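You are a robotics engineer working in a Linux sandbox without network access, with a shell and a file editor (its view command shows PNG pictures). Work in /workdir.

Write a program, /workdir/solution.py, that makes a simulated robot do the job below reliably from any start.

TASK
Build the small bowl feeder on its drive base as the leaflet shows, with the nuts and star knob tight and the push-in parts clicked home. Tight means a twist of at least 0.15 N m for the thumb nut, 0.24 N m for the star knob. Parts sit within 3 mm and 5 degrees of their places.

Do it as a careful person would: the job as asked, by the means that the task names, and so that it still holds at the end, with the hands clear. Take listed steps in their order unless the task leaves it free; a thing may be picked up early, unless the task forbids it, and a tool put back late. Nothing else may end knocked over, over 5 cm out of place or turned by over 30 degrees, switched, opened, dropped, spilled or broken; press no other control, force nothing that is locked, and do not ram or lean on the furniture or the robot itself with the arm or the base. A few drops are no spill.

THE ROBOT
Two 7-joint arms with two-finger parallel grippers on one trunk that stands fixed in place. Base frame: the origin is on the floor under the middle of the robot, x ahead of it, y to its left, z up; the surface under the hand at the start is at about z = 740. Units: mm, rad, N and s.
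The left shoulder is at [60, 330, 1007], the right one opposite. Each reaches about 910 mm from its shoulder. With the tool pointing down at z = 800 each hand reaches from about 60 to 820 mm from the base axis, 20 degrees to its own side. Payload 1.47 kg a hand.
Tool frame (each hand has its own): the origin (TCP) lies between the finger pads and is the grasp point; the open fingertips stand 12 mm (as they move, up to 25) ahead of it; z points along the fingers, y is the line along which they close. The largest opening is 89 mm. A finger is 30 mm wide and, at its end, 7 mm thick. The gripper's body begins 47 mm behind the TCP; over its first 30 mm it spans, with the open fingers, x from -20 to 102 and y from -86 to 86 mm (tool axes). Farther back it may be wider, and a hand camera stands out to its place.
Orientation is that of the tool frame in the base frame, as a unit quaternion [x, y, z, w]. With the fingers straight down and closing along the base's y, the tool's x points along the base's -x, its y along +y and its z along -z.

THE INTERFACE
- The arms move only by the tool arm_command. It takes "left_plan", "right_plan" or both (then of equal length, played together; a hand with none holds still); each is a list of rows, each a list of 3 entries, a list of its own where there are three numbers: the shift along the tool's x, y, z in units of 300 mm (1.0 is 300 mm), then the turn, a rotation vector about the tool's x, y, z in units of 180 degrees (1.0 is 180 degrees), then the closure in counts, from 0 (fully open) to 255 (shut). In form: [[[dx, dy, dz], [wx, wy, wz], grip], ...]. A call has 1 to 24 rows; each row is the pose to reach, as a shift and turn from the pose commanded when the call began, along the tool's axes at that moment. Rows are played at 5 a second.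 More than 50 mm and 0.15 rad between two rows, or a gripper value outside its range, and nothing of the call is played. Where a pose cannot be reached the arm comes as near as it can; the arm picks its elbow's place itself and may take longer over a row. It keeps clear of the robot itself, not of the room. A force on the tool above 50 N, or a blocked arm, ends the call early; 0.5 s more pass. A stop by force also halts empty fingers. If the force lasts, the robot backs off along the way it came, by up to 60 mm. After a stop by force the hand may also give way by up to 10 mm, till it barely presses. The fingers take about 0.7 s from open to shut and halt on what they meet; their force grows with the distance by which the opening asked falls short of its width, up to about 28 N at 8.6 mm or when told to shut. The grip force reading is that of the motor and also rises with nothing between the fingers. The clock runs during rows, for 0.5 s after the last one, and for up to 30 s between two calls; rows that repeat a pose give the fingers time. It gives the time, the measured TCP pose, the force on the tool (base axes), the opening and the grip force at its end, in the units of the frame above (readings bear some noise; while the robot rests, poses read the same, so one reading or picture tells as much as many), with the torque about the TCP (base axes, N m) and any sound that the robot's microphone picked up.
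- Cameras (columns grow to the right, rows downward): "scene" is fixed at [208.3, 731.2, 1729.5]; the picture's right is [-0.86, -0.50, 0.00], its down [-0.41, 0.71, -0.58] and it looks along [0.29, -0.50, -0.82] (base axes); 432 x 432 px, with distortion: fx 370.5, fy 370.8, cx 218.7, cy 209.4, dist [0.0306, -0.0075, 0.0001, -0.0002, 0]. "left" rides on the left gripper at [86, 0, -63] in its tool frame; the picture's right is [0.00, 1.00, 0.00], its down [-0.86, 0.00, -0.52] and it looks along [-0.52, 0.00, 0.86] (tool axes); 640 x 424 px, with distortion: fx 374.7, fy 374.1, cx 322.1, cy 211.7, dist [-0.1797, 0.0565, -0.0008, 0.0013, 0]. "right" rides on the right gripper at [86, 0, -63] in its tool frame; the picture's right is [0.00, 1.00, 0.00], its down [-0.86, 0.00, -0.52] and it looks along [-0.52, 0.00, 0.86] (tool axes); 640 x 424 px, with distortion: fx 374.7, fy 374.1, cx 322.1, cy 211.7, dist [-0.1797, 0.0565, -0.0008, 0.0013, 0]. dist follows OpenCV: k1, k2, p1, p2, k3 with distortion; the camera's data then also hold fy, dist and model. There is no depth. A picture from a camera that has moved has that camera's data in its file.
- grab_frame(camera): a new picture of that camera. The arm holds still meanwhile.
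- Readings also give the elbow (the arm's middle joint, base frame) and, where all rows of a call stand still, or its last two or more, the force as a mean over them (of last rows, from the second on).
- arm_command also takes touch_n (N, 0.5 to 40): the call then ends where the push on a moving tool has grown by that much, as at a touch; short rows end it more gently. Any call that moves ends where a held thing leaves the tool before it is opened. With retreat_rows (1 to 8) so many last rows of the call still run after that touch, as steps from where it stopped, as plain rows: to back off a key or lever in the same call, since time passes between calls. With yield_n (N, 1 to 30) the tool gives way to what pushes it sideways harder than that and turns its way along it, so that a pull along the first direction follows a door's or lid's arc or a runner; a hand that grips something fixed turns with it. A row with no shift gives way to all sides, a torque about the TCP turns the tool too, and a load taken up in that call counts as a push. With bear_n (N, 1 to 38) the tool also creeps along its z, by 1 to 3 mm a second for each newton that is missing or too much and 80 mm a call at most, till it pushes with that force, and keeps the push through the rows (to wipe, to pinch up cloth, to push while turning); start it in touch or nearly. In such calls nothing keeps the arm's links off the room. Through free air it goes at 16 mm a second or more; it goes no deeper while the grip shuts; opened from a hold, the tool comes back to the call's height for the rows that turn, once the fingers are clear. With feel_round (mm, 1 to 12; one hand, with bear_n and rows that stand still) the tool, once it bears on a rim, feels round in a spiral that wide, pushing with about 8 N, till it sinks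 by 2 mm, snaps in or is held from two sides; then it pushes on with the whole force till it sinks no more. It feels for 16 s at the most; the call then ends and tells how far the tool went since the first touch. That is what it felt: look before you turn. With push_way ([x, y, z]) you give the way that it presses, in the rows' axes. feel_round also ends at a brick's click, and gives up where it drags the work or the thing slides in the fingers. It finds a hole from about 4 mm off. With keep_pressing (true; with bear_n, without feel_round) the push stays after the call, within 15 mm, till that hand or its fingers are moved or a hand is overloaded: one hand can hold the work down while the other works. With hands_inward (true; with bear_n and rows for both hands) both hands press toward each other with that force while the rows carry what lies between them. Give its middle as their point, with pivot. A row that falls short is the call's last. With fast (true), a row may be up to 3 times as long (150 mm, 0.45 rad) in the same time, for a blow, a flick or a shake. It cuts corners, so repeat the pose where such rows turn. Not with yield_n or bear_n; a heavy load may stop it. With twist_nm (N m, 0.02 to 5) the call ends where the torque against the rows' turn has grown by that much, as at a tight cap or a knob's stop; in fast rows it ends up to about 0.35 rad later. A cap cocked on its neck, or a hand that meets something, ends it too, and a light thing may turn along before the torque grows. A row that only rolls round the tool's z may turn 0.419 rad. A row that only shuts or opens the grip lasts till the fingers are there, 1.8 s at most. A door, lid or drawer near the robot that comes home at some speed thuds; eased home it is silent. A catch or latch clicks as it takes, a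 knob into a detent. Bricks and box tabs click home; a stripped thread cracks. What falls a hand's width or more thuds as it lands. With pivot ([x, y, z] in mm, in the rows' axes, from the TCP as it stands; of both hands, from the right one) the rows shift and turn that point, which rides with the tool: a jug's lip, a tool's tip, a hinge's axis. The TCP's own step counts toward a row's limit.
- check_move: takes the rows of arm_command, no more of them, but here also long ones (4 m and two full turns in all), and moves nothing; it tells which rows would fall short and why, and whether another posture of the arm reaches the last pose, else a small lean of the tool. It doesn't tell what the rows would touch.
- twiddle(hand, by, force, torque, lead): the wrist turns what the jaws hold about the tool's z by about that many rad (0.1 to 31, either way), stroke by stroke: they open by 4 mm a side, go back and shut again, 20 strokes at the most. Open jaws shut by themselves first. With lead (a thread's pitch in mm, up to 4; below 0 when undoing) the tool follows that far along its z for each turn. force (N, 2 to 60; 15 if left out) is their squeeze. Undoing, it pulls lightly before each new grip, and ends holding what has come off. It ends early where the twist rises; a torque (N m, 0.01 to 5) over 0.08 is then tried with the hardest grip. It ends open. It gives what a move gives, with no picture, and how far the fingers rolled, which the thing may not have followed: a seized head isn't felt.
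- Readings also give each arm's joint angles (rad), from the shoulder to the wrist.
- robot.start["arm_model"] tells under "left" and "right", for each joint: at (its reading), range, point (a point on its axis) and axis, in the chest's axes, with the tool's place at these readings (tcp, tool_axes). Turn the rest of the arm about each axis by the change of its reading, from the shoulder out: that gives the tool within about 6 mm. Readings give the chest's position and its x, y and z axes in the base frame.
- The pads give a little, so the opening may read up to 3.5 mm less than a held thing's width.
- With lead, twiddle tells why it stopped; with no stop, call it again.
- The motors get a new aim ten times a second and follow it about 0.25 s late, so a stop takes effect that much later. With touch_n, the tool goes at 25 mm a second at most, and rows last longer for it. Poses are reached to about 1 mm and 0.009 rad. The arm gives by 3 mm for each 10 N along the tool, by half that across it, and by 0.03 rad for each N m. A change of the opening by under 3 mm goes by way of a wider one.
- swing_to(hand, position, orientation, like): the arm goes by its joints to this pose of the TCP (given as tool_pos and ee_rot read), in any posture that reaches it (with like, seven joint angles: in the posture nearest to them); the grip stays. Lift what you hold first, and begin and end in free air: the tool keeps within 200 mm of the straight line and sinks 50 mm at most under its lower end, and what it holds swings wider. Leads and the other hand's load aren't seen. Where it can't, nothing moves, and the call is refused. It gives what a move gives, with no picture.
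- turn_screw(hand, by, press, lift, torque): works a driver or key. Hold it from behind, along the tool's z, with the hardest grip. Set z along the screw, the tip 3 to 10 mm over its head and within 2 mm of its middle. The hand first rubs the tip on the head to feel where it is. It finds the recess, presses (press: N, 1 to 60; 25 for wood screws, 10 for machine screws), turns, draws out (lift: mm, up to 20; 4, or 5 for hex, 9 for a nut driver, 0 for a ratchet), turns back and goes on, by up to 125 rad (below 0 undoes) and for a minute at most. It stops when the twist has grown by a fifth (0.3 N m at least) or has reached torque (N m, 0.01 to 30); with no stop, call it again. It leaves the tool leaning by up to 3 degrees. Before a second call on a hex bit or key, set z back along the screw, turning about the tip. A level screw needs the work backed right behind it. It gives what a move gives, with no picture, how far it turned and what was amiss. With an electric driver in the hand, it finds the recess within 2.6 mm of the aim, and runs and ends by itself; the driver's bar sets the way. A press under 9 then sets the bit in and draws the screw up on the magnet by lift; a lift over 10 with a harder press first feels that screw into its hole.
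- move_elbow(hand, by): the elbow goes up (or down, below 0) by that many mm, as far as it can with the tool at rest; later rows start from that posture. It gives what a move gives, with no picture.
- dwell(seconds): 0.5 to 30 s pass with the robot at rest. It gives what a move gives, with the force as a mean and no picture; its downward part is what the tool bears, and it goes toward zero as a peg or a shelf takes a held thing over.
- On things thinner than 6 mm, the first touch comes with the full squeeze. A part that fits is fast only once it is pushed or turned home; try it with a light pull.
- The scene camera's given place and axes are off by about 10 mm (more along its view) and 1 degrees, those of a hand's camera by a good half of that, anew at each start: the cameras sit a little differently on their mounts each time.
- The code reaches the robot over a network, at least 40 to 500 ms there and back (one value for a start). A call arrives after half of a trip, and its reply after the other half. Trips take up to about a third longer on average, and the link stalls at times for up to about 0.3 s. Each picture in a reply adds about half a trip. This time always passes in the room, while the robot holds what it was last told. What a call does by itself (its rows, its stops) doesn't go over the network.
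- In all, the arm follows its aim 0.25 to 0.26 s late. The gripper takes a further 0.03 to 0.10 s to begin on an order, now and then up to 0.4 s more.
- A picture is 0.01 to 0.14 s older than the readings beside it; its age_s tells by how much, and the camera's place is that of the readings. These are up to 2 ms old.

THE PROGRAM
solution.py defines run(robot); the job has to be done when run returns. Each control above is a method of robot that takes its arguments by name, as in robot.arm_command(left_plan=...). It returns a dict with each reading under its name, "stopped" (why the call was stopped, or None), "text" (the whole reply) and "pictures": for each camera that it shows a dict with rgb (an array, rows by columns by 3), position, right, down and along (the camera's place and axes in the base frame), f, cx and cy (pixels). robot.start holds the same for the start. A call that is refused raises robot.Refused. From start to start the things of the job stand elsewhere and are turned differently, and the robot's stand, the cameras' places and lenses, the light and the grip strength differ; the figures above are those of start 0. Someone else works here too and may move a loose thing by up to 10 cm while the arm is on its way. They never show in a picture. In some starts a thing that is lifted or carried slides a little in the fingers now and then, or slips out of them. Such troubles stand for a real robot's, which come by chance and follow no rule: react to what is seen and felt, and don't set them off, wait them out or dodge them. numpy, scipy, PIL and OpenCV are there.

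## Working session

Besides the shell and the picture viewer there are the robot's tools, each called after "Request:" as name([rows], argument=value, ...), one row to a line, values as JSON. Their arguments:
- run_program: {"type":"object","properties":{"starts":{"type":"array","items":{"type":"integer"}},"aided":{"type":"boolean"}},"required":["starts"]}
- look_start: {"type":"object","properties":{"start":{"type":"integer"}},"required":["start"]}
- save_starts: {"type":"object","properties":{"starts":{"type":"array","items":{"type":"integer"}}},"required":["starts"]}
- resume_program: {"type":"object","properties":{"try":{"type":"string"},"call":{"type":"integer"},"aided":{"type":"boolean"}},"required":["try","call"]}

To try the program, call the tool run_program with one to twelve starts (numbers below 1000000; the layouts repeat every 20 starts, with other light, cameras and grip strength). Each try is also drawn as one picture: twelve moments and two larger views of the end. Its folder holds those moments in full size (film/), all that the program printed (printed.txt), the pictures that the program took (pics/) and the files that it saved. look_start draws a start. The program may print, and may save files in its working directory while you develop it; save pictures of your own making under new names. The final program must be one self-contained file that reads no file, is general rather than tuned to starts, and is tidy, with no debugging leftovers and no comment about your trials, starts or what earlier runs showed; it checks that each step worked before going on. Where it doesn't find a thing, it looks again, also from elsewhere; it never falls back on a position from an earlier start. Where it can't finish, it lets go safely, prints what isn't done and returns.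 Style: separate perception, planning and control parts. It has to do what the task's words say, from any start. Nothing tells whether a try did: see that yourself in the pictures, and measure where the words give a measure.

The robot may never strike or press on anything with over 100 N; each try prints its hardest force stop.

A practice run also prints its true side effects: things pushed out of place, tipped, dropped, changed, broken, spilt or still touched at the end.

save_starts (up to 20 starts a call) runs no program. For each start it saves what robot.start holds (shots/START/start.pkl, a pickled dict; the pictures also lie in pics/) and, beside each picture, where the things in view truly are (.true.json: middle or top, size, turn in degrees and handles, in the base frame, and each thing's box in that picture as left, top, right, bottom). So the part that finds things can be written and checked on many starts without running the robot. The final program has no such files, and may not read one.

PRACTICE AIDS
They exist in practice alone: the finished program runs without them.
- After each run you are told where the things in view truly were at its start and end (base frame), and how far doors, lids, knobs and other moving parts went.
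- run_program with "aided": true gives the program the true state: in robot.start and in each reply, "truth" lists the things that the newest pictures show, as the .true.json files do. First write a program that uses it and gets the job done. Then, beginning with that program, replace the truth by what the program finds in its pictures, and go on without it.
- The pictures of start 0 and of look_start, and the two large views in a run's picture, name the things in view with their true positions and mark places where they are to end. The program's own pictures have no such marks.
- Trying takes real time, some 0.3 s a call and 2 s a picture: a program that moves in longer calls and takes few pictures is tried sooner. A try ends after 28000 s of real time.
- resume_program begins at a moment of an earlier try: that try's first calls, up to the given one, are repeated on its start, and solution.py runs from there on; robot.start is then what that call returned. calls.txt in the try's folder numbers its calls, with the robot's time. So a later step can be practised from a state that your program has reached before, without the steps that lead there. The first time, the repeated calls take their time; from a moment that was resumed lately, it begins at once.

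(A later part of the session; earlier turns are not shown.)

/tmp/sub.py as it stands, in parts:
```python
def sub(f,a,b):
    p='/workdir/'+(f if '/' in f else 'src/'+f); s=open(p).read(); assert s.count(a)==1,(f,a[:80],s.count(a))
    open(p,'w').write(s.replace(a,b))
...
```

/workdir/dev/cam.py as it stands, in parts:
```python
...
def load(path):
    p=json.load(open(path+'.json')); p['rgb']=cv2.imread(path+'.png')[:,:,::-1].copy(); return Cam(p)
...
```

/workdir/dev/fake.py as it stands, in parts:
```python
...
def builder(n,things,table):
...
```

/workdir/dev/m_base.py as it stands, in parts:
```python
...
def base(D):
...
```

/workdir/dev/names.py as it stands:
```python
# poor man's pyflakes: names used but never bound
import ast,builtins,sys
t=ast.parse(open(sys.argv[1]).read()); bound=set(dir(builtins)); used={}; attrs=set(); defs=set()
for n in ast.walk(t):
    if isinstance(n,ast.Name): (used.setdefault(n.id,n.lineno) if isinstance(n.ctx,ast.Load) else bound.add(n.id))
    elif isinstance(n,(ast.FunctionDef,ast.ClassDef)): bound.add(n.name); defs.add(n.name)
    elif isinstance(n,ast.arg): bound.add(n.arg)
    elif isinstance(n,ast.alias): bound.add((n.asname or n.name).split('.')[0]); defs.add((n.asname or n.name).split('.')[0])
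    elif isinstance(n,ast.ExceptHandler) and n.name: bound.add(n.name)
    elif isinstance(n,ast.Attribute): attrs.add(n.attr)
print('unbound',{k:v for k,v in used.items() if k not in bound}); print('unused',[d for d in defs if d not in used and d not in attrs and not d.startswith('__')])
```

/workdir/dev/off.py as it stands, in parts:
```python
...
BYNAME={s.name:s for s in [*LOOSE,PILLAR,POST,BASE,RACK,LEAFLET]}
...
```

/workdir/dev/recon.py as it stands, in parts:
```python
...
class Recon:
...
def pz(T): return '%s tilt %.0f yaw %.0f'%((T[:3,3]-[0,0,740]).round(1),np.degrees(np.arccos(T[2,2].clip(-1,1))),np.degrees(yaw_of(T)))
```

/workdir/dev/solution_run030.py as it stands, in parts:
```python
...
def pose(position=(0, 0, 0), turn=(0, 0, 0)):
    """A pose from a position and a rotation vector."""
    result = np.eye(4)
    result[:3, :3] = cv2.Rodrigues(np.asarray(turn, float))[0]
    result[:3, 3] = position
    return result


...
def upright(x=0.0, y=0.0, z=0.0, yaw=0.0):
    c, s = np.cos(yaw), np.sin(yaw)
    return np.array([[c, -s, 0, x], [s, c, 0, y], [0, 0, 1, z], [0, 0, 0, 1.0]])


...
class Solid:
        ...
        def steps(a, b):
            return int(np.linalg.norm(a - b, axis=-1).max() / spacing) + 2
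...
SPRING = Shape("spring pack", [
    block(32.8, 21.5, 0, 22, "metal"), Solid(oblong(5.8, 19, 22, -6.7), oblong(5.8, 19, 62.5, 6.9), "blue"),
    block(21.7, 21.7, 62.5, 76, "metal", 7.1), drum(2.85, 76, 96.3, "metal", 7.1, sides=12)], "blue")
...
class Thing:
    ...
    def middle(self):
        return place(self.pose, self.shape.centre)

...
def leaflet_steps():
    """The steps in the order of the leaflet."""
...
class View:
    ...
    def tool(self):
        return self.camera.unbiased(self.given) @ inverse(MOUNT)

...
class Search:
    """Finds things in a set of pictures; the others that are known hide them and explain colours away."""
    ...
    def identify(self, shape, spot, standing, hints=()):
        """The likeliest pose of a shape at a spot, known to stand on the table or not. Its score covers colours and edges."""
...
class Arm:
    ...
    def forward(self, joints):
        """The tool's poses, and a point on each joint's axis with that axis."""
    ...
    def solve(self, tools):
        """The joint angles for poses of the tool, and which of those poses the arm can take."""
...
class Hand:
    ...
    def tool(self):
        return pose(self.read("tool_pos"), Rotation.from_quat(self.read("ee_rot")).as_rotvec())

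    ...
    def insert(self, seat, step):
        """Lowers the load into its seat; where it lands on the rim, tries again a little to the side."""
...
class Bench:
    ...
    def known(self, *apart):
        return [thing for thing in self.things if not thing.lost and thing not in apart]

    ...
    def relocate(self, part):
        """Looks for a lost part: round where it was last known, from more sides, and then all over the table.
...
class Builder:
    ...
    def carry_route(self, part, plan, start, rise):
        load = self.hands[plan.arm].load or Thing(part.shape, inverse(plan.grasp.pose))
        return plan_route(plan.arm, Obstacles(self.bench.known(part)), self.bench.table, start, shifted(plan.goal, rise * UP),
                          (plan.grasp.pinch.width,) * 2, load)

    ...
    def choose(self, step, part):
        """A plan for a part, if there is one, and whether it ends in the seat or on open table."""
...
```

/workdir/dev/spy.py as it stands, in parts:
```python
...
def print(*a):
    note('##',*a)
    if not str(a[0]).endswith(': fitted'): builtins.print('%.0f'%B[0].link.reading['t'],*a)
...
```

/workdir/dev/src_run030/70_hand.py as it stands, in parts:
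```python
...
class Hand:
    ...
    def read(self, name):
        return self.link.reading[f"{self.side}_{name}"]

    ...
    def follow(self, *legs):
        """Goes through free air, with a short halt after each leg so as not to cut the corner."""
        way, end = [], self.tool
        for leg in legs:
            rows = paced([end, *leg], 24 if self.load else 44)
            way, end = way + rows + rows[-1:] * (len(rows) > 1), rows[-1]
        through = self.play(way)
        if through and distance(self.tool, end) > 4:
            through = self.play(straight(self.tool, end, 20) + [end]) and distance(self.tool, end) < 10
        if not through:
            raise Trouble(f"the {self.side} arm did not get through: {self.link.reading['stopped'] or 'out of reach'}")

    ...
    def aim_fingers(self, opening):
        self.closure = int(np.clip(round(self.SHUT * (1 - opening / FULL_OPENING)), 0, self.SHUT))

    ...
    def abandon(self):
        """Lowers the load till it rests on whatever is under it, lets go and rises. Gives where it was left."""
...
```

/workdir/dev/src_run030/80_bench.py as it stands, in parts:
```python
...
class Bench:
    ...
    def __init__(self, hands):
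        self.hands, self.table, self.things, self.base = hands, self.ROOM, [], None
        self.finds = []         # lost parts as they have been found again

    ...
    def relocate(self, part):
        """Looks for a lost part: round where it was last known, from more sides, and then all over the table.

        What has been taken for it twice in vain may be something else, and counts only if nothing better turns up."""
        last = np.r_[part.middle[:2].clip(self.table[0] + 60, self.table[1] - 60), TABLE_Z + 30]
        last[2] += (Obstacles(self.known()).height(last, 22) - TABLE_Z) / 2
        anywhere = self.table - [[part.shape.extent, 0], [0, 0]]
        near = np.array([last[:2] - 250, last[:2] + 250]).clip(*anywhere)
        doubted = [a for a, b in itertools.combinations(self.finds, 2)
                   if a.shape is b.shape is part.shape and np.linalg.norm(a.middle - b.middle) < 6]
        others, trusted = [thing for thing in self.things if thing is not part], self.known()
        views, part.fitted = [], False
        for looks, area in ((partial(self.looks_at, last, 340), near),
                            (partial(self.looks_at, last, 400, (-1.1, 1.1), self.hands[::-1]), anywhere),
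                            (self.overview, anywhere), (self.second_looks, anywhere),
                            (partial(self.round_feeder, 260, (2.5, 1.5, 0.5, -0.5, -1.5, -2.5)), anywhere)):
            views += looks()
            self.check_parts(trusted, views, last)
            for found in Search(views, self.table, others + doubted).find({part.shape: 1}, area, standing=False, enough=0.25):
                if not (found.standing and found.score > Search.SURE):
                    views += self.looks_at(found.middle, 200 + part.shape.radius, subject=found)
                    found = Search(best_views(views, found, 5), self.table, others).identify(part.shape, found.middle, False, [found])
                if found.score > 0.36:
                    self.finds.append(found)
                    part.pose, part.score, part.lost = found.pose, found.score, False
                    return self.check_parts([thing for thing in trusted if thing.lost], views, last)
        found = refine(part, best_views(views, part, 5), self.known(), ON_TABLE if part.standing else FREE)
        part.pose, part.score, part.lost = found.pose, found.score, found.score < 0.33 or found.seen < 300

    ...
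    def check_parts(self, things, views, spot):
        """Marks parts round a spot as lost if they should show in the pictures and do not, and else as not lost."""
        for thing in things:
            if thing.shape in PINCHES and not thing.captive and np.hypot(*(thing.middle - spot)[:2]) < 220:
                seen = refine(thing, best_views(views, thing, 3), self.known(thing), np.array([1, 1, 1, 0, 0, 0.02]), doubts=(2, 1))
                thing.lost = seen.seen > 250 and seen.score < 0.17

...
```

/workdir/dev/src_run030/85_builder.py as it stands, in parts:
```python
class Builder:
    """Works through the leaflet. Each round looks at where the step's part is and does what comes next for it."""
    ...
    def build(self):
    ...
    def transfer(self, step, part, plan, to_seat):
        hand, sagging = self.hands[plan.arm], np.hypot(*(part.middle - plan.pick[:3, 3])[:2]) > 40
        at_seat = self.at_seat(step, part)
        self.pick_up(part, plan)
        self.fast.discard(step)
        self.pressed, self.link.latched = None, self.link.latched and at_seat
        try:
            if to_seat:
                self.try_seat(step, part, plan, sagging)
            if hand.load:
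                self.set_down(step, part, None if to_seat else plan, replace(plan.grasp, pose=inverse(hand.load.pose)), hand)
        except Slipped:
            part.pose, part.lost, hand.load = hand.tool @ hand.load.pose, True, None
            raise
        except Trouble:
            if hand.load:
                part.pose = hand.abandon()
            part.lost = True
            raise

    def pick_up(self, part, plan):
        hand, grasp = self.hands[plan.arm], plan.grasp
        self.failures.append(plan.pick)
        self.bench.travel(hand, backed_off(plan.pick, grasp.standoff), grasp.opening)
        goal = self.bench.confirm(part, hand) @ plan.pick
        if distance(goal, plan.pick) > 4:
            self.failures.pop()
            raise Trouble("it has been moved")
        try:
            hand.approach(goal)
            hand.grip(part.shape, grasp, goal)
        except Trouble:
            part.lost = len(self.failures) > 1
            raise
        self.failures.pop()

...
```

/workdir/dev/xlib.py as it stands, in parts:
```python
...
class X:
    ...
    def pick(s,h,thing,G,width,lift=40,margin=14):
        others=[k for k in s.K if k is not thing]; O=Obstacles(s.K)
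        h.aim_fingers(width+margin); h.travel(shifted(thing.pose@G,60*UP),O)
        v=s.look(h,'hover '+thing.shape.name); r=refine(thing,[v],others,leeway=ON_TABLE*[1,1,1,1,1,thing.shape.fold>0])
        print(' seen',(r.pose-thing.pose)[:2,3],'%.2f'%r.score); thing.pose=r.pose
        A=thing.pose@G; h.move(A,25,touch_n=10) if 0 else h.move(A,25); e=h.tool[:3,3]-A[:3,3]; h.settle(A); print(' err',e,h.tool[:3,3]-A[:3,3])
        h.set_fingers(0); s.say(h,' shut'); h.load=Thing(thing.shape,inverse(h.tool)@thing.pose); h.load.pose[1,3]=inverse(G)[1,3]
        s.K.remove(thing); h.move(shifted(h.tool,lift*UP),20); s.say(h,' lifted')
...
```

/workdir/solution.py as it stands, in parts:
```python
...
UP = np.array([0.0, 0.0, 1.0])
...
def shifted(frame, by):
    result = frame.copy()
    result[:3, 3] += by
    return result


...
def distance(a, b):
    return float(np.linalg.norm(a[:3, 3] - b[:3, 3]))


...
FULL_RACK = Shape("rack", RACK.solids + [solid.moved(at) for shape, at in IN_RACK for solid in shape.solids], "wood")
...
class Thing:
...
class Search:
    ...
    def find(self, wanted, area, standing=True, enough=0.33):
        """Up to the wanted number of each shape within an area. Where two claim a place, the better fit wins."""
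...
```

View /tmp/a103.png

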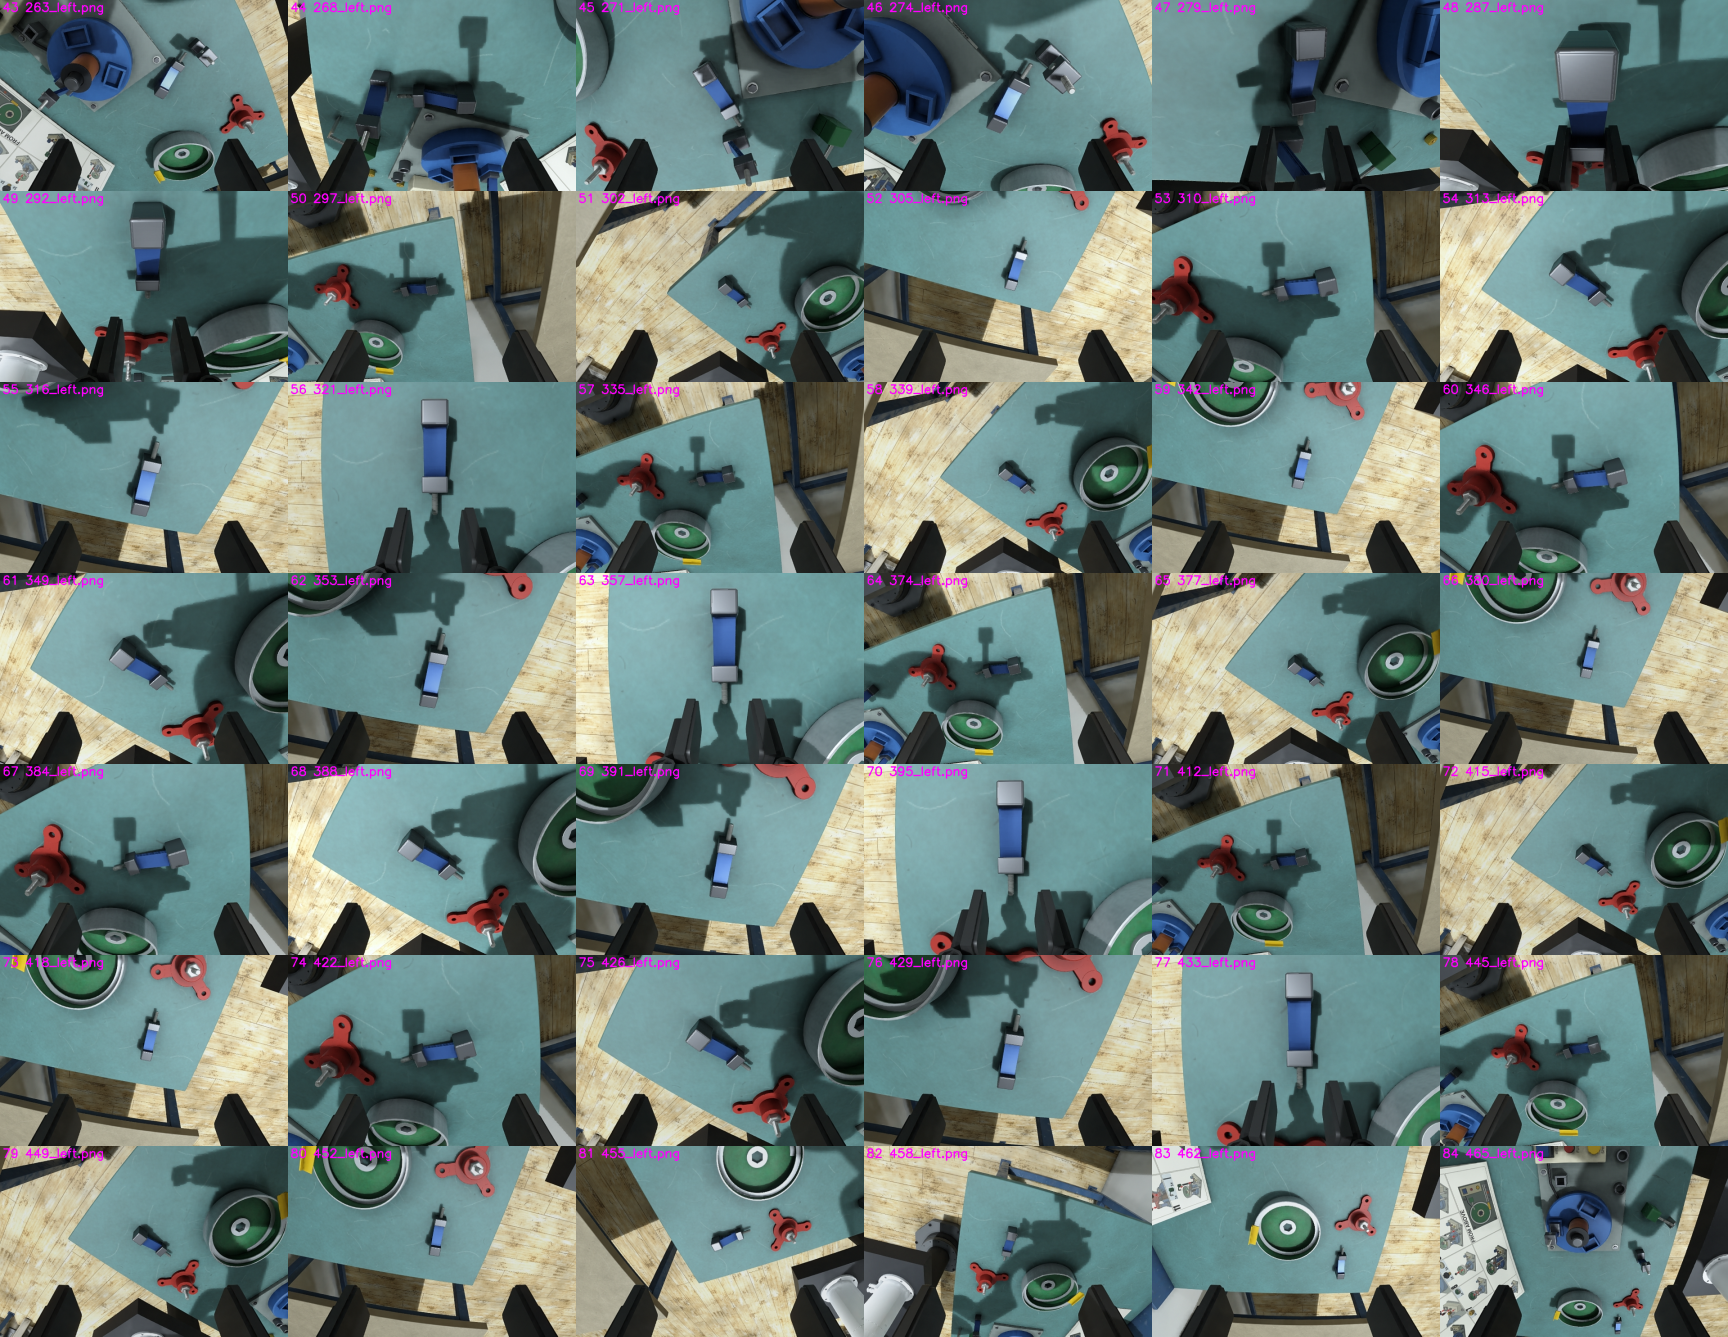

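View /tmp/b103.png

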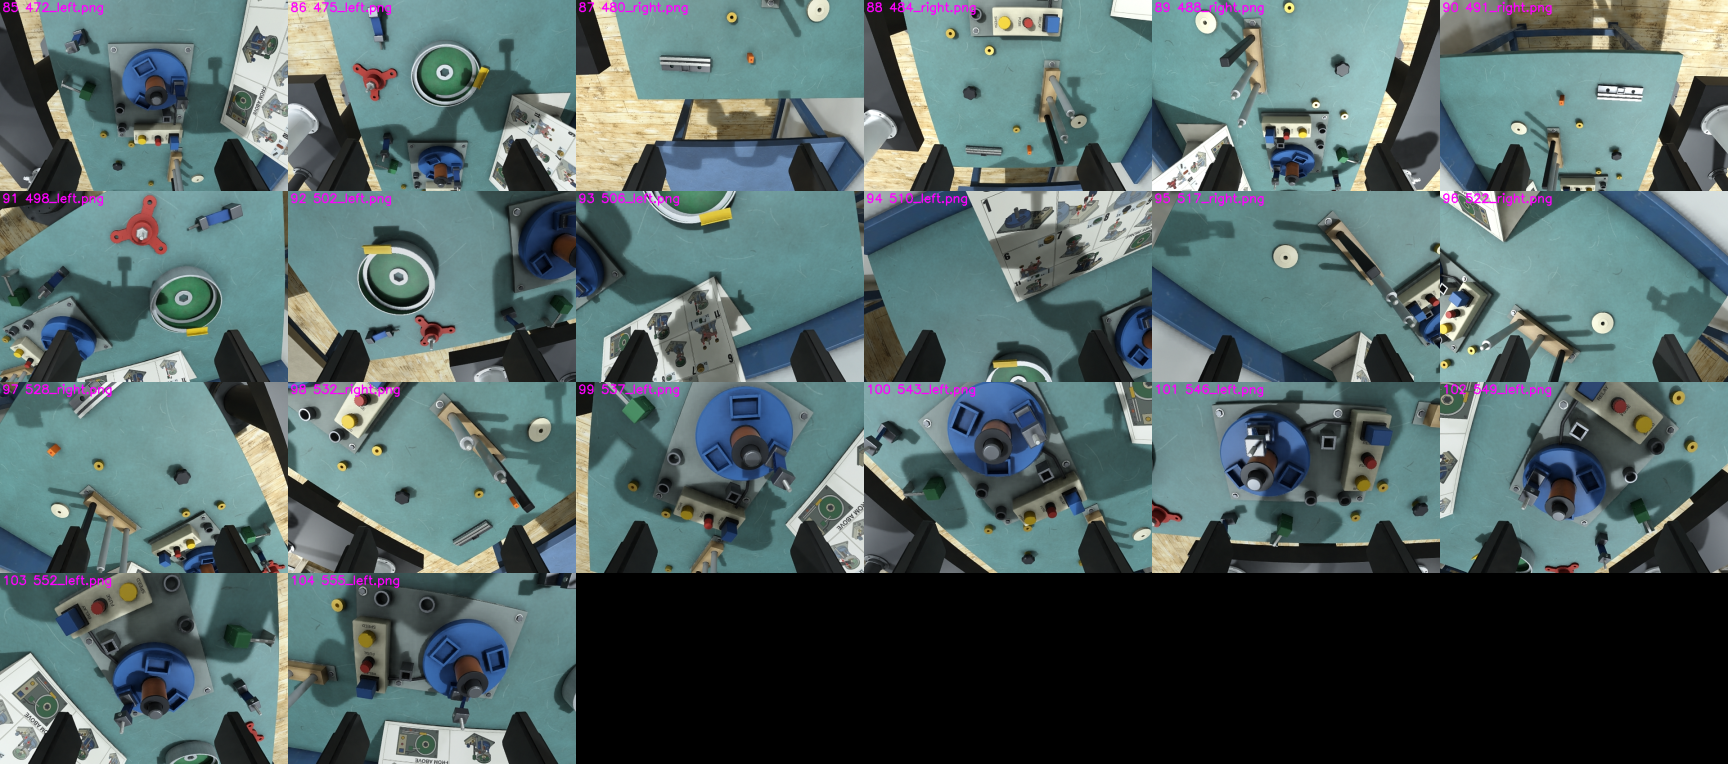

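```bash
cd /workdir && export OMP_NUM_THREADS=1; awk '/grab_frame/{n++} n>=56 && n<57 || n>=77 && n<78' runs/030_start103/calls.txt | tr '\n' ';'; echo; cat > /tmp/r103.py <<'E'
import sys; sys.path.insert(0,'/workdir/dev')
from recon import *
from fake import *
r=Recon('030_start103'); B=r.bench; steps=leaflet_steps()
for st in steps[:4]:
    t=[t for t in B.things if t.shape is st.shape][0]; t.pose=B.base.pose@st.seat; t.fitted=True
sp=[t for t in B.things if t.shape is SPRING]
t=min(sp,key=lambda t:abs(t.middle[0]-684)); t.pose=B.base.pose@steps[4].seat; t.fitted=True
part=min(sp,key=lambda t:abs(t.middle[0]-457))
f=Search([r[k] for k in (53,54,55)],B.table,B.known(part)).identify(SPRING,np.array([385,601,757.]),False)
part.pose=f.pose; print(pz(f.pose),f.score,f.middle.round())
pickle.dump([(t.shape.name,t.pose,t.fitted) for t in B.things],open('/tmp/r103.pkl','wb'))
b=builder(103,B.things,B.table); step=b.steps[5]; b.parts[step]=part; b.staged=part
p,s=b.choose(step,part); print(s,p.cost,p.pick.round(2),p.goal.round(2))
way=b.carry_route(part,p,p.pick,14); j,ok=p.arm.solve(way)
np.set_printoptions(suppress=True,linewidth=200)
print(np.c_[way[:,:3,3].round(),way[:,:3,2].round(2),j.round(2),p.arm.forward(j)[1][:,5].round()][::2]); print(p.arm.limits.round(2).T)
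print(r[56].tool.round(2))
E
time python /tmp/r103.py
```

```text
281 624.2 s grab_frame;282 627.4 s arm_command;283 628.6 s arm_command;284 629.7 s arm_command;285 633.8 s arm_command;286 635.5 s arm_command;287 637.4 s arm_command;288 638.5 s arm_command;289 641.3 s arm_command;290 642.4 s arm_command;291 646.3 s arm_command;292 649.3 s swing_to;293 650.2 s arm_command;294 651.5 s dwell;387 884.8 s grab_frame;388 887.8 s arm_command;389 888.9 s arm_command;390 890.1 s arm_command;391 891.2 s arm_command;392 892.5 s arm_command;393 894.6 s arm_command;394 896.1 s arm_command;395 899.4 s arm_command;396 902.9 s swing_to;397 903.9 s arm_command;398 905.1 s dwell;
[381.1 697.7  21. ] tilt 103 yaw -90 0.4005816814473432 [381. 651. 751.]
False 13.912610520543977 [[ -0.     1.    -0.   381.33]
 [  0.73   0.     0.68 620.12]
 [  0.68   0.    -0.73 770.24]
 [  0.     0.     0.     1.  ]] [[  0.     1.    -0.   380.  ]
 [  0.5   -0.    -0.87 669.93]
 [ -0.87  -0.    -0.5  816.43]
 [  0.     0.     0.     1.  ]]
[[ 381.    620.    801.     -0.      0.68   -0.73   -0.54    0.14    0.      2.53   -1.54    0.63    2.42  331.    493.   1020.  ]
 [ 381.    624.    807.     -0.      0.56   -0.83   -0.63    0.1     0.      2.52   -1.31    0.49    2.13  317.    519.   1034.  ]
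 [ 382.    629.    813.     -0.      0.43   -0.9    -0.69    0.09    0.      2.51   -0.95    0.42    1.74  307.    535.   1041.  ]
 [ 382.    633.    818.     -0.      0.28   -0.96   -0.71    0.08    0.      2.48   -0.52    0.44    1.32  308.    545.   1050.  ]
 [ 382.    637.    824.     -0.      0.13   -0.99   -0.74    0.11    0.      2.4    -0.18    0.56    0.99  318.    564.   1063.  ]
 [ 381.    642.    829.      0.     -0.03   -1.     -0.78    0.15    0.      2.29    0.03    0.72    0.77  329.    594.   1078.  ]
 [ 381.    646.    835.      0.     -0.18   -0.98   -0.83    0.22    0.      2.15    0.16    0.91    0.64  336.    631.   1088.  ]
 [ 381.    650.    838.      0.     -0.34   -0.94   -0.88    0.31    0.      2.01    0.24    1.1     0.55  342.    672.   1092.  ]
 [ 381.    655.    839.      0.     -0.48   -0.88   -0.93    0.42    0.      1.86    0.3     1.28    0.49  345.    714.   1088.  ]
 [ 381.    659.    838.      0.     -0.61   -0.79   -0.98    0.55    0.      1.7     0.35    1.47    0.45  347.    755.   1076.  ]
 [ 381.    663.    835.      0.     -0.73   -0.69   -1.02    0.69    0.      1.53    0.39    1.65    0.44  348.    795.   1055.  ]
 [ 380.    668.    831.      0.     -0.82   -0.57   -1.05    0.85    0.      1.34    0.44    1.83    0.43  348.    832.   1027.  ]]
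[[-3.05 -2.02 -3.05 -0.05 -3.05 -1.66 -3.05]
 [ 3.05  2.06  3.05  3.16  3.05  3.11  3.05]]
[[ -0.     1.    -0.   383.21]
 [  0.88   0.     0.48 592.05]
 [  0.48   0.    -0.88 816.06]
 [  0.     0.     0.     1.  ]]
real	0m31.365s
user	0m30.910s
sys	0m0.694s
```

```bash
cd /workdir && export OMP_NUM_THREADS=1; cat > /tmp/e.py <<'E'
exec(open('/workdir/dev/sub.py').read())
sub('80_bench.py','''        for looks, area in ((partial(self.looks_at, last, 340), near),
                            (partial(self.looks_at, last, 400, (-1.1, 1.1), self.hands[::-1]), anywhere),
                            (self.overview, anywhere), (self.second_looks, anywhere),
                            (partial(self.round_feeder, 260, (2.5, 1.5, 0.5, -0.5, -1.5, -2.5)), anywhere)):
            views += looks()
            self.check_parts(trusted, views, last)
            for found in Search(views, self.table, others + doubted).find({part.shape: 1}, area, standing=False, enough=0.25):
''','''        stages = [(partial(self.looks_at, last, 340), near, doubted)]
        stages += [(looks, anywhere, doubted) for looks in (
            partial(self.looks_at, last, 400, (-1.1, 1.1), self.hands[::-1]), self.overview, self.second_looks,
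            partial(self.round_feeder, 260, (2.5, 1.5, 0.5, -0.5, -1.5, -2.5)))]
        for looks, area, ignored in stages + [(list, anywhere, [])] * bool(doubted):
            views += looks()
            self.check_parts(trusted, views, last)
            for found in Search(views, self.table, others + ignored).find({part.shape: 1}, area, standing=False, enough=0.25):
''')
sub('80_bench.py','''# lost parts as they have been found again''','''# lost parts as they have been found again, till a grip bears them out''')
sub('85_builder.py','''            raise
        self.failures.pop()

''','''            raise
        self.failures.pop()
        self.bench.finds = [find for find in self.bench.finds if np.linalg.norm(find.middle - part.middle) > 10]

''')
sub('85_builder.py','''                part.pose = hand.abandon()
            part.lost = True
''','''                part.pose = hand.abandon()
            part.lost = True
            self.failures += [plan.pick, plan.goal]
''')
sub('70_hand.py','''        if through and distance(self.tool, end) > 4:
''','''        if through and distance(self.tool, end) > 4:
            if distance(self.tool, end) > 10:
                self.link.call("move_elbow", hand=self.side, by=200)
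''')
E
python /tmp/e.py; python - <<'E'
import pickle,numpy as np
things=pickle.load(open('/tmp/r103.pkl','rb')); table,_,offs=pickle.load(open('/tmp/recon_030_start103.pkl','rb'))
open('/workdir/dev/t_103.py','w').write('''
THINGS=%r
def run(robot):
    b = Builder(robot)
    names={s.name:s for s in globals().values() if isinstance(s,Shape) and s is not FULL_RACK}
    b.bench.things=[Thing(names[n],np.array(p),fitted=f) for n,p,f in THINGS]; b.bench.base=b.bench.things[0]; b.bench.table=np.array(%r)
    offs=%r
    for h in b.hands.values(): h.camera.offset=np.array(offs[h.side]); h.aim_fingers(h.opening)
    b.steps=b.steps[:6]
    for st in b.steps[:5]: b.parts[st]=[t for t in b.bench.things if t.fitted and t.shape is st.shape][0]
    part=[t for t in b.bench.things if t.shape is SPRING and t.middle[1]>500][0]; part.lost=True; b.parts[b.steps[5]]=b.staged=part
    b.found_wanting=lambda:False; b.bench.survey=lambda:None; b.ROUNDS=4
    hand=[h for h in b.hands.values() if h.side=="left"][0]
    old = b.link.call
    def call(control, **k):
        r = old(control, **k)
        if hand.load and hand.tool[1,3]>400 or control in("move_elbow","swing_to"): print(control, hand.tool[:3, 3].round(), hand.tool[:3,2].round(2), np.round(hand.read("joint angles"),1), str(r["stopped"])[:50], r["text"][:160] if control=="move_elbow" or "short" in r["text"] else "")
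        return r
    b.link.call = call
    for h in b.hands.values():
        if h is hand: h.follow([shifted(h.tool,120*UP)])
    try: b.build()
    except (Trouble,Stuck) as t: print("STOP",t)
'''%([(n,p.round(4).tolist(),f) for n,p,f in things],table.tolist(),{h:np.asarray(o).tolist() for h,o in offs.items()}))
E
python dev/build.py && python dev/names.py solution.py && python dev/build.py dev/t_103.py
```

```text
2347 lines
unbound {}
unused ['run']
2371 lines
```

Request:
resume_program(try="030_start103", call=281)

```text
start 103: the program ran to its end; ended at 905 s after 121 calls; force stops 0; side effects: none; picture: runs/031_start103/film.png
truly, at the start (base frame, mm): magnet coil middle [586.0, 310.0, 768.0], turned -98.0 degrees; leaf spring pack middle [457.0, 326.0, 788.0], turned -87.0 degrees; leaf spring pack middle [359.0, 262.0, 788.0], turned -79.0 degrees; leaf spring pack middle [684.0, 159.0, 788.0], turned -18.0 degrees; armature plate middle [342.0, 473.0, 773.0], turned 58.0 degrees; feeder bowl middle [538.0, 491.0, 767.0], turned 73.0 degrees; centre cone middle [726.0, -308.0, 746.0], turned 52.0 degrees; feed rail middle [419.0, -440.0, 748.0], turned -4.0 degrees; square post middle [615.0, -270.0, 834.0], turned -90.0 degrees; level switch middle [333.0, 137.0, 762.0], turned -26.0 degrees; thumb nut middle [530.0, -331.0, 747.0], turned 49.0 degrees; thumb nut middle [461.0, -83.0, 747.0], turned 96.0 degrees; thumb nut middle [374.0, -41.0, 747.0], turned 37.0 degrees; star knob middle [405.0, -194.0, 755.0], turned -177.0 degrees; rail pillar middle [615.0, -150.0, 833.0], turned -90.0 degrees; rail pillar middle [615.0, -210.0, 833.0], turned -90.0 degrees
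truly, at the end (base frame, mm): magnet coil middle [530.0, 155.0, 808.0], turned -120.0 degrees; leaf spring pack middle [504.0, 200.0, 828.0], turned 30.0 degrees; leaf spring pack middle [359.0, 262.0, 788.0], turned -79.0 degrees; leaf spring pack middle [582.0, 154.0, 828.0], turned -90.0 degrees; armature plate middle [342.0, 473.0, 773.0], turned 58.0 degrees; feeder bowl middle [538.0, 491.0, 767.0], turned 73.0 degrees; centre cone middle [726.0, -308.0, 746.0], turned 52.0 degrees; feed rail middle [419.0, -440.0, 748.0], turned -4.0 degrees; square post middle [615.0, -270.0, 834.0], turned -90.0 degrees; level switch middle [333.0, 137.0, 762.0], turned -26.0 degrees; thumb nut middle [530.0, -331.0, 747.0], turned 49.0 degrees; thumb nut middle [461.0, -83.0, 747.0], turned 96.0 degrees; thumb nut middle [374.0, -41.0, 747.0], turned 37.0 degrees; star knob middle [405.0, -194.0, 755.0], turned -177.0 degrees; rail pillar middle [615.0, -210.0, 833.0], turned -90.0 degrees; rail sensor middle [576.0, -423.0, 755.0], turned -92.0 degrees
swing_to [ 330.  430. 1100.] [ 0.  0. -1.] [-0.3 -0.6 -0.   2.2 -0.   1.6 -1.1] None 
swing_to [ 330.  430. 1100.] [ 0.  0. -1.] [-0.3 -0.6 -0.   2.2 -0.   1.6 -1.1] None 
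arm_command [381. 643. 839.] [ 0.   -0.52 -0.85] [-3.1 -1.2  1.7  1.8  1.2  2.  -0.1] None t: 709.2
left_tool_pos: [381.2, 642.6, 838.6]
left_ee_rot: [0.678, 0.683, -0.192, 0.193]
left_ft_force: [-0.5, -0.6, -3.1]
left_ft_torque: [-0.03, 0.05, 0.01]
l
move_elbow [381. 643. 839.] [-0.   -0.52 -0.85] [-3.1 -1.2  1.7  1.8  1.2  2.  -0.1] None t: 710.2
left_tool_pos: [381.2, 642.6, 838.7]
left_ee_rot: [0.679, 0.682, -0.193, 0.192]
left_ft_force: [0.0, 0.0, -0.7]
left_ft_torque: [-0.04, 0.01, 0.0]
left
arm_command [382. 642. 838.] [-0.   -0.52 -0.85] [-3.1 -1.2  1.6  1.8  1.2  2.  -0.1] None t: 711.9
left_tool_pos: [381.9, 641.7, 838.4]
left_ee_rot: [0.681, 0.68, -0.194, 0.192]
left_ft_force: [-0.5, 0.4, -1.8]
left_ft_torque: [0.0, -0.02, 0.01]
left
spring pack: the left arm did not get through: out of reach; trying again
swing_to [295. 669. 998.] [-0. -0. -1.] [-1.  -0.2  0.   2.2  0.   1.2  1.9] None 
arm_command [376. 623. 838.] [ 0.25 -0.58 -0.77] [-3.1 -1.2  1.6  1.9  1.3  2.1  0.2] None t: 795.5
left_tool_pos: [376.0, 623.2, 838.3]
left_ee_rot: [0.521, 0.785, -0.185, 0.281]
left_ft_force: [-0.2, -0.5, -2.8]
left_ft_torque: [-0.02, -0.02, 0.04]

move_elbow [376. 624. 838.] [ 0.25 -0.58 -0.78] [-3.1 -1.2  1.6  1.9  1.3  2.1  0.2] None t: 796.6
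left_tool_pos: [375.7, 623.5, 838.1]
left_ee_rot: [0.521, 0.785, -0.185, 0.279]
left_ft_force: [-0.8, -1.3, -2.1]
left_ft_torque: [-0.05, -0.01, 0.01]

arm_command [376. 623. 838.] [ 0.25 -0.58 -0.77] [-3.1 -1.3  1.6  1.9  1.4  2.2  0.2] None t: 797.5
left_tool_pos: [376.2, 623.2, 838.4]
left_ee_rot: [0.521, 0.784, -0.185, 0.283]
left_ft_force: [-0.5, -0.7, -1.9]
left_ft_torque: [-0.03, -0.01, 0.01]

spring pack: the left arm did not get through: out of reach; trying again
swing_to [291. 648. 997.] [ 0. -0. -1.] [-0.9 -0.3 -0.   2.2  0.   1.2  1.9] None 
spring pack: fitted
```

```bash
cd /workdir && cat > /tmp/e.py <<'E'
exec(open('/workdir/dev/sub.py').read())
sub('70_hand.py','''            if distance(self.tool, end) > 10:
                self.link.call("move_elbow", hand=self.side, by=200)
''','')
E
python /tmp/e.py; python dev/build.py && python dev/names.py solution.py; diff dev/solution_run030.py solution.py | grep -c '^[<>]'; tail -5 solution.py; cp solution.py dev/solution_run032.py; for r in 027 030; do for d in runs/${r}_*; do echo -n "$(date -r $d/pics/000_left.png +%H:%M)-$(date -r $d/film.png +%H:%M) "; done; echo; done
```

```text
2345 lines
unbound {}
unused ['run']
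15
    except (Trouble, Stuck) as trouble:
        print(f"Stopping: {trouble}.")
    builder.withdraw()
    undone = [step.shape.name for step in builder.undone()]
    print("Not fitted: " + ", ".join(undone) + "." if undone else "The feeder is built.")
00:00-00:00 00:00-00:00 00:00-00:00 00:00-00:00 00:00-00:00 00:00-00:00 00:00-00:00 00:00-00:00 00:00-00:00 00:00-00:00 00:00-00:00 00:00-00:00 
00:00-00:00 00:00-00:00 00:00-00:00 00:00-00:00 00:00-00:00 00:00-00:00 00:00-00:00 00:00-00:00 00:00-00:00 00:00-00:00 00:00-00:00 00:00-00:00 
```

```bash
cd /workdir && export OMP_NUM_THREADS=1; diff dev/solution_run030.py solution.py; cat > /tmp/l103.py <<'E'
import sys; sys.path.insert(0,'/workdir/dev')
from recon import *
r=Recon('030_start103'); B=r.bench
B.things=[Thing(BYNAME[n],p,fitted=f) for n,p,f in pickle.load(open('/tmp/r103.pkl','rb'))]; B.base=B.things[0]
part=[t for t in B.things if t.shape is SPRING and t.middle[1]>500][0]
log=[]
def looks_at(target,span,rolls=None,hands=None,subject=None):
    ks=(74,75,76) if subject else (78,79,80) if span==340 else (81,82); log.append(ks); return [r[k] for k in ks]
B.looks_at=looks_at; B.overview=lambda:log.append('ov') or [r[k] for k in range(83,91)]
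B.second_looks=lambda:log.append('sec') or [r[k] for k in range(91,99)]; B.round_feeder=lambda *a:log.append('rf') or [r[k] for k in range(99,105)]
for doubt in (False,True):
    B.finds=B.finds[-1:]*2*doubt; part.lost=True; part.pose=upright(385,600,800); log.clear(); t0=time.time()
    B.relocate(part); print(doubt,log,'lost',part.lost,pz(part.pose),part.middle.round(),round(part.score,2),[t.shape.name for t in B.things if t.lost],round(time.time()-t0),flush=True)
E
timeout 500 python /tmp/l103.py
```

```text
1851c1851
<         self.finds = []         # lost parts as they have been found again
---
>         self.finds = []         # lost parts as they have been found again, till a grip bears them out
1973,1976c1973,1977
<         for looks, area in ((partial(self.looks_at, last, 340), near),
<                             (partial(self.looks_at, last, 400, (-1.1, 1.1), self.hands[::-1]), anywhere),
<                             (self.overview, anywhere), (self.second_looks, anywhere),
<                             (partial(self.round_feeder, 260, (2.5, 1.5, 0.5, -0.5, -1.5, -2.5)), anywhere)):
---
>         stages = [(partial(self.looks_at, last, 340), near, doubted)]
>         stages += [(looks, anywhere, doubted) for looks in (
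>             partial(self.looks_at, last, 400, (-1.1, 1.1), self.hands[::-1]), self.overview, self.second_looks,
>             partial(self.round_feeder, 260, (2.5, 1.5, 0.5, -0.5, -1.5, -2.5)))]
>         for looks, area, ignored in stages + [(list, anywhere, [])] * bool(doubted):
1979c1980
<             for found in Search(views, self.table, others + doubted).find({part.shape: 1}, area, standing=False, enough=0.25):
---
>             for found in Search(views, self.table, others + ignored).find({part.shape: 1}, area, standing=False, enough=0.25):
2190a2192
>             self.failures += [plan.pick, plan.goal]
2207a2210
>         self.bench.finds = [find for find in self.bench.finds if np.linalg.norm(find.middle - part.middle) > 10]
False [(78, 79, 80), (74, 75, 76)] lost False [387.1 653.7  16.4] tilt 89 yaw -91 [387. 606. 757.] 0.55 [] 13
True [(78, 79, 80), (81, 82), 'ov', 'sec', 'rf', (74, 75, 76)] lost False [387.1 653.7  16.4] tilt 89 yaw -91 [387. 606. 757.] 0.58 [] 103
```

View /workdir/runs/030_start110/film.png

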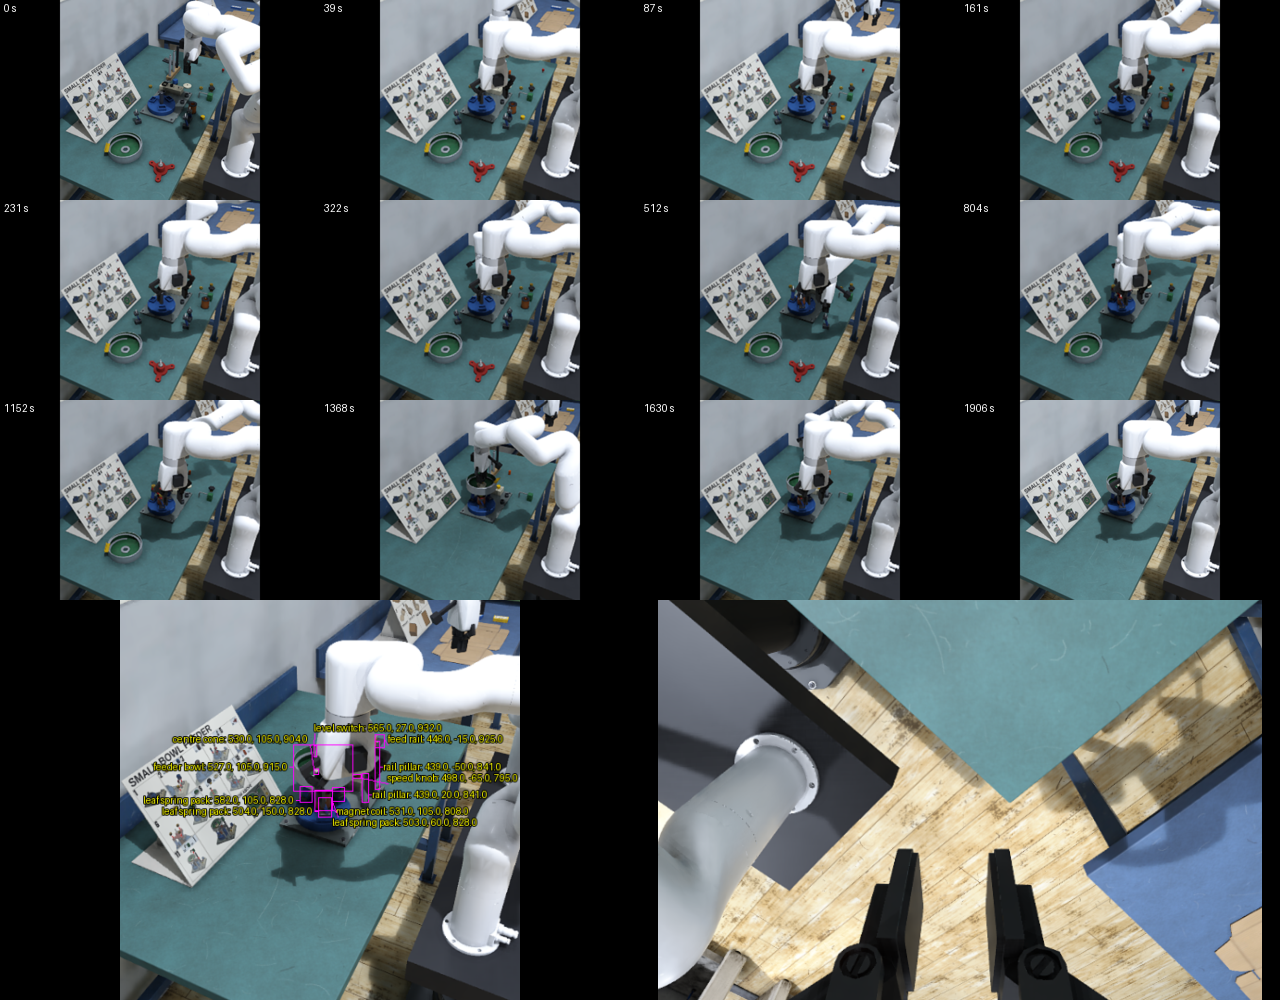

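```bash
cd /workdir && cmp solution.py dev/solution_run032.py && python dev/names.py solution.py && python -c "import runpy; print(runpy.run_path('solution.py')['run'])" && grep -c "^def run" solution.py; grep -n -i "open(\|pickle\|truth\|imwrite\|THINGS=\|move_elbow" solution.py
```

```text
unbound {}
unused ['run']
<function run at 0x7f95b40b3380>
1
```

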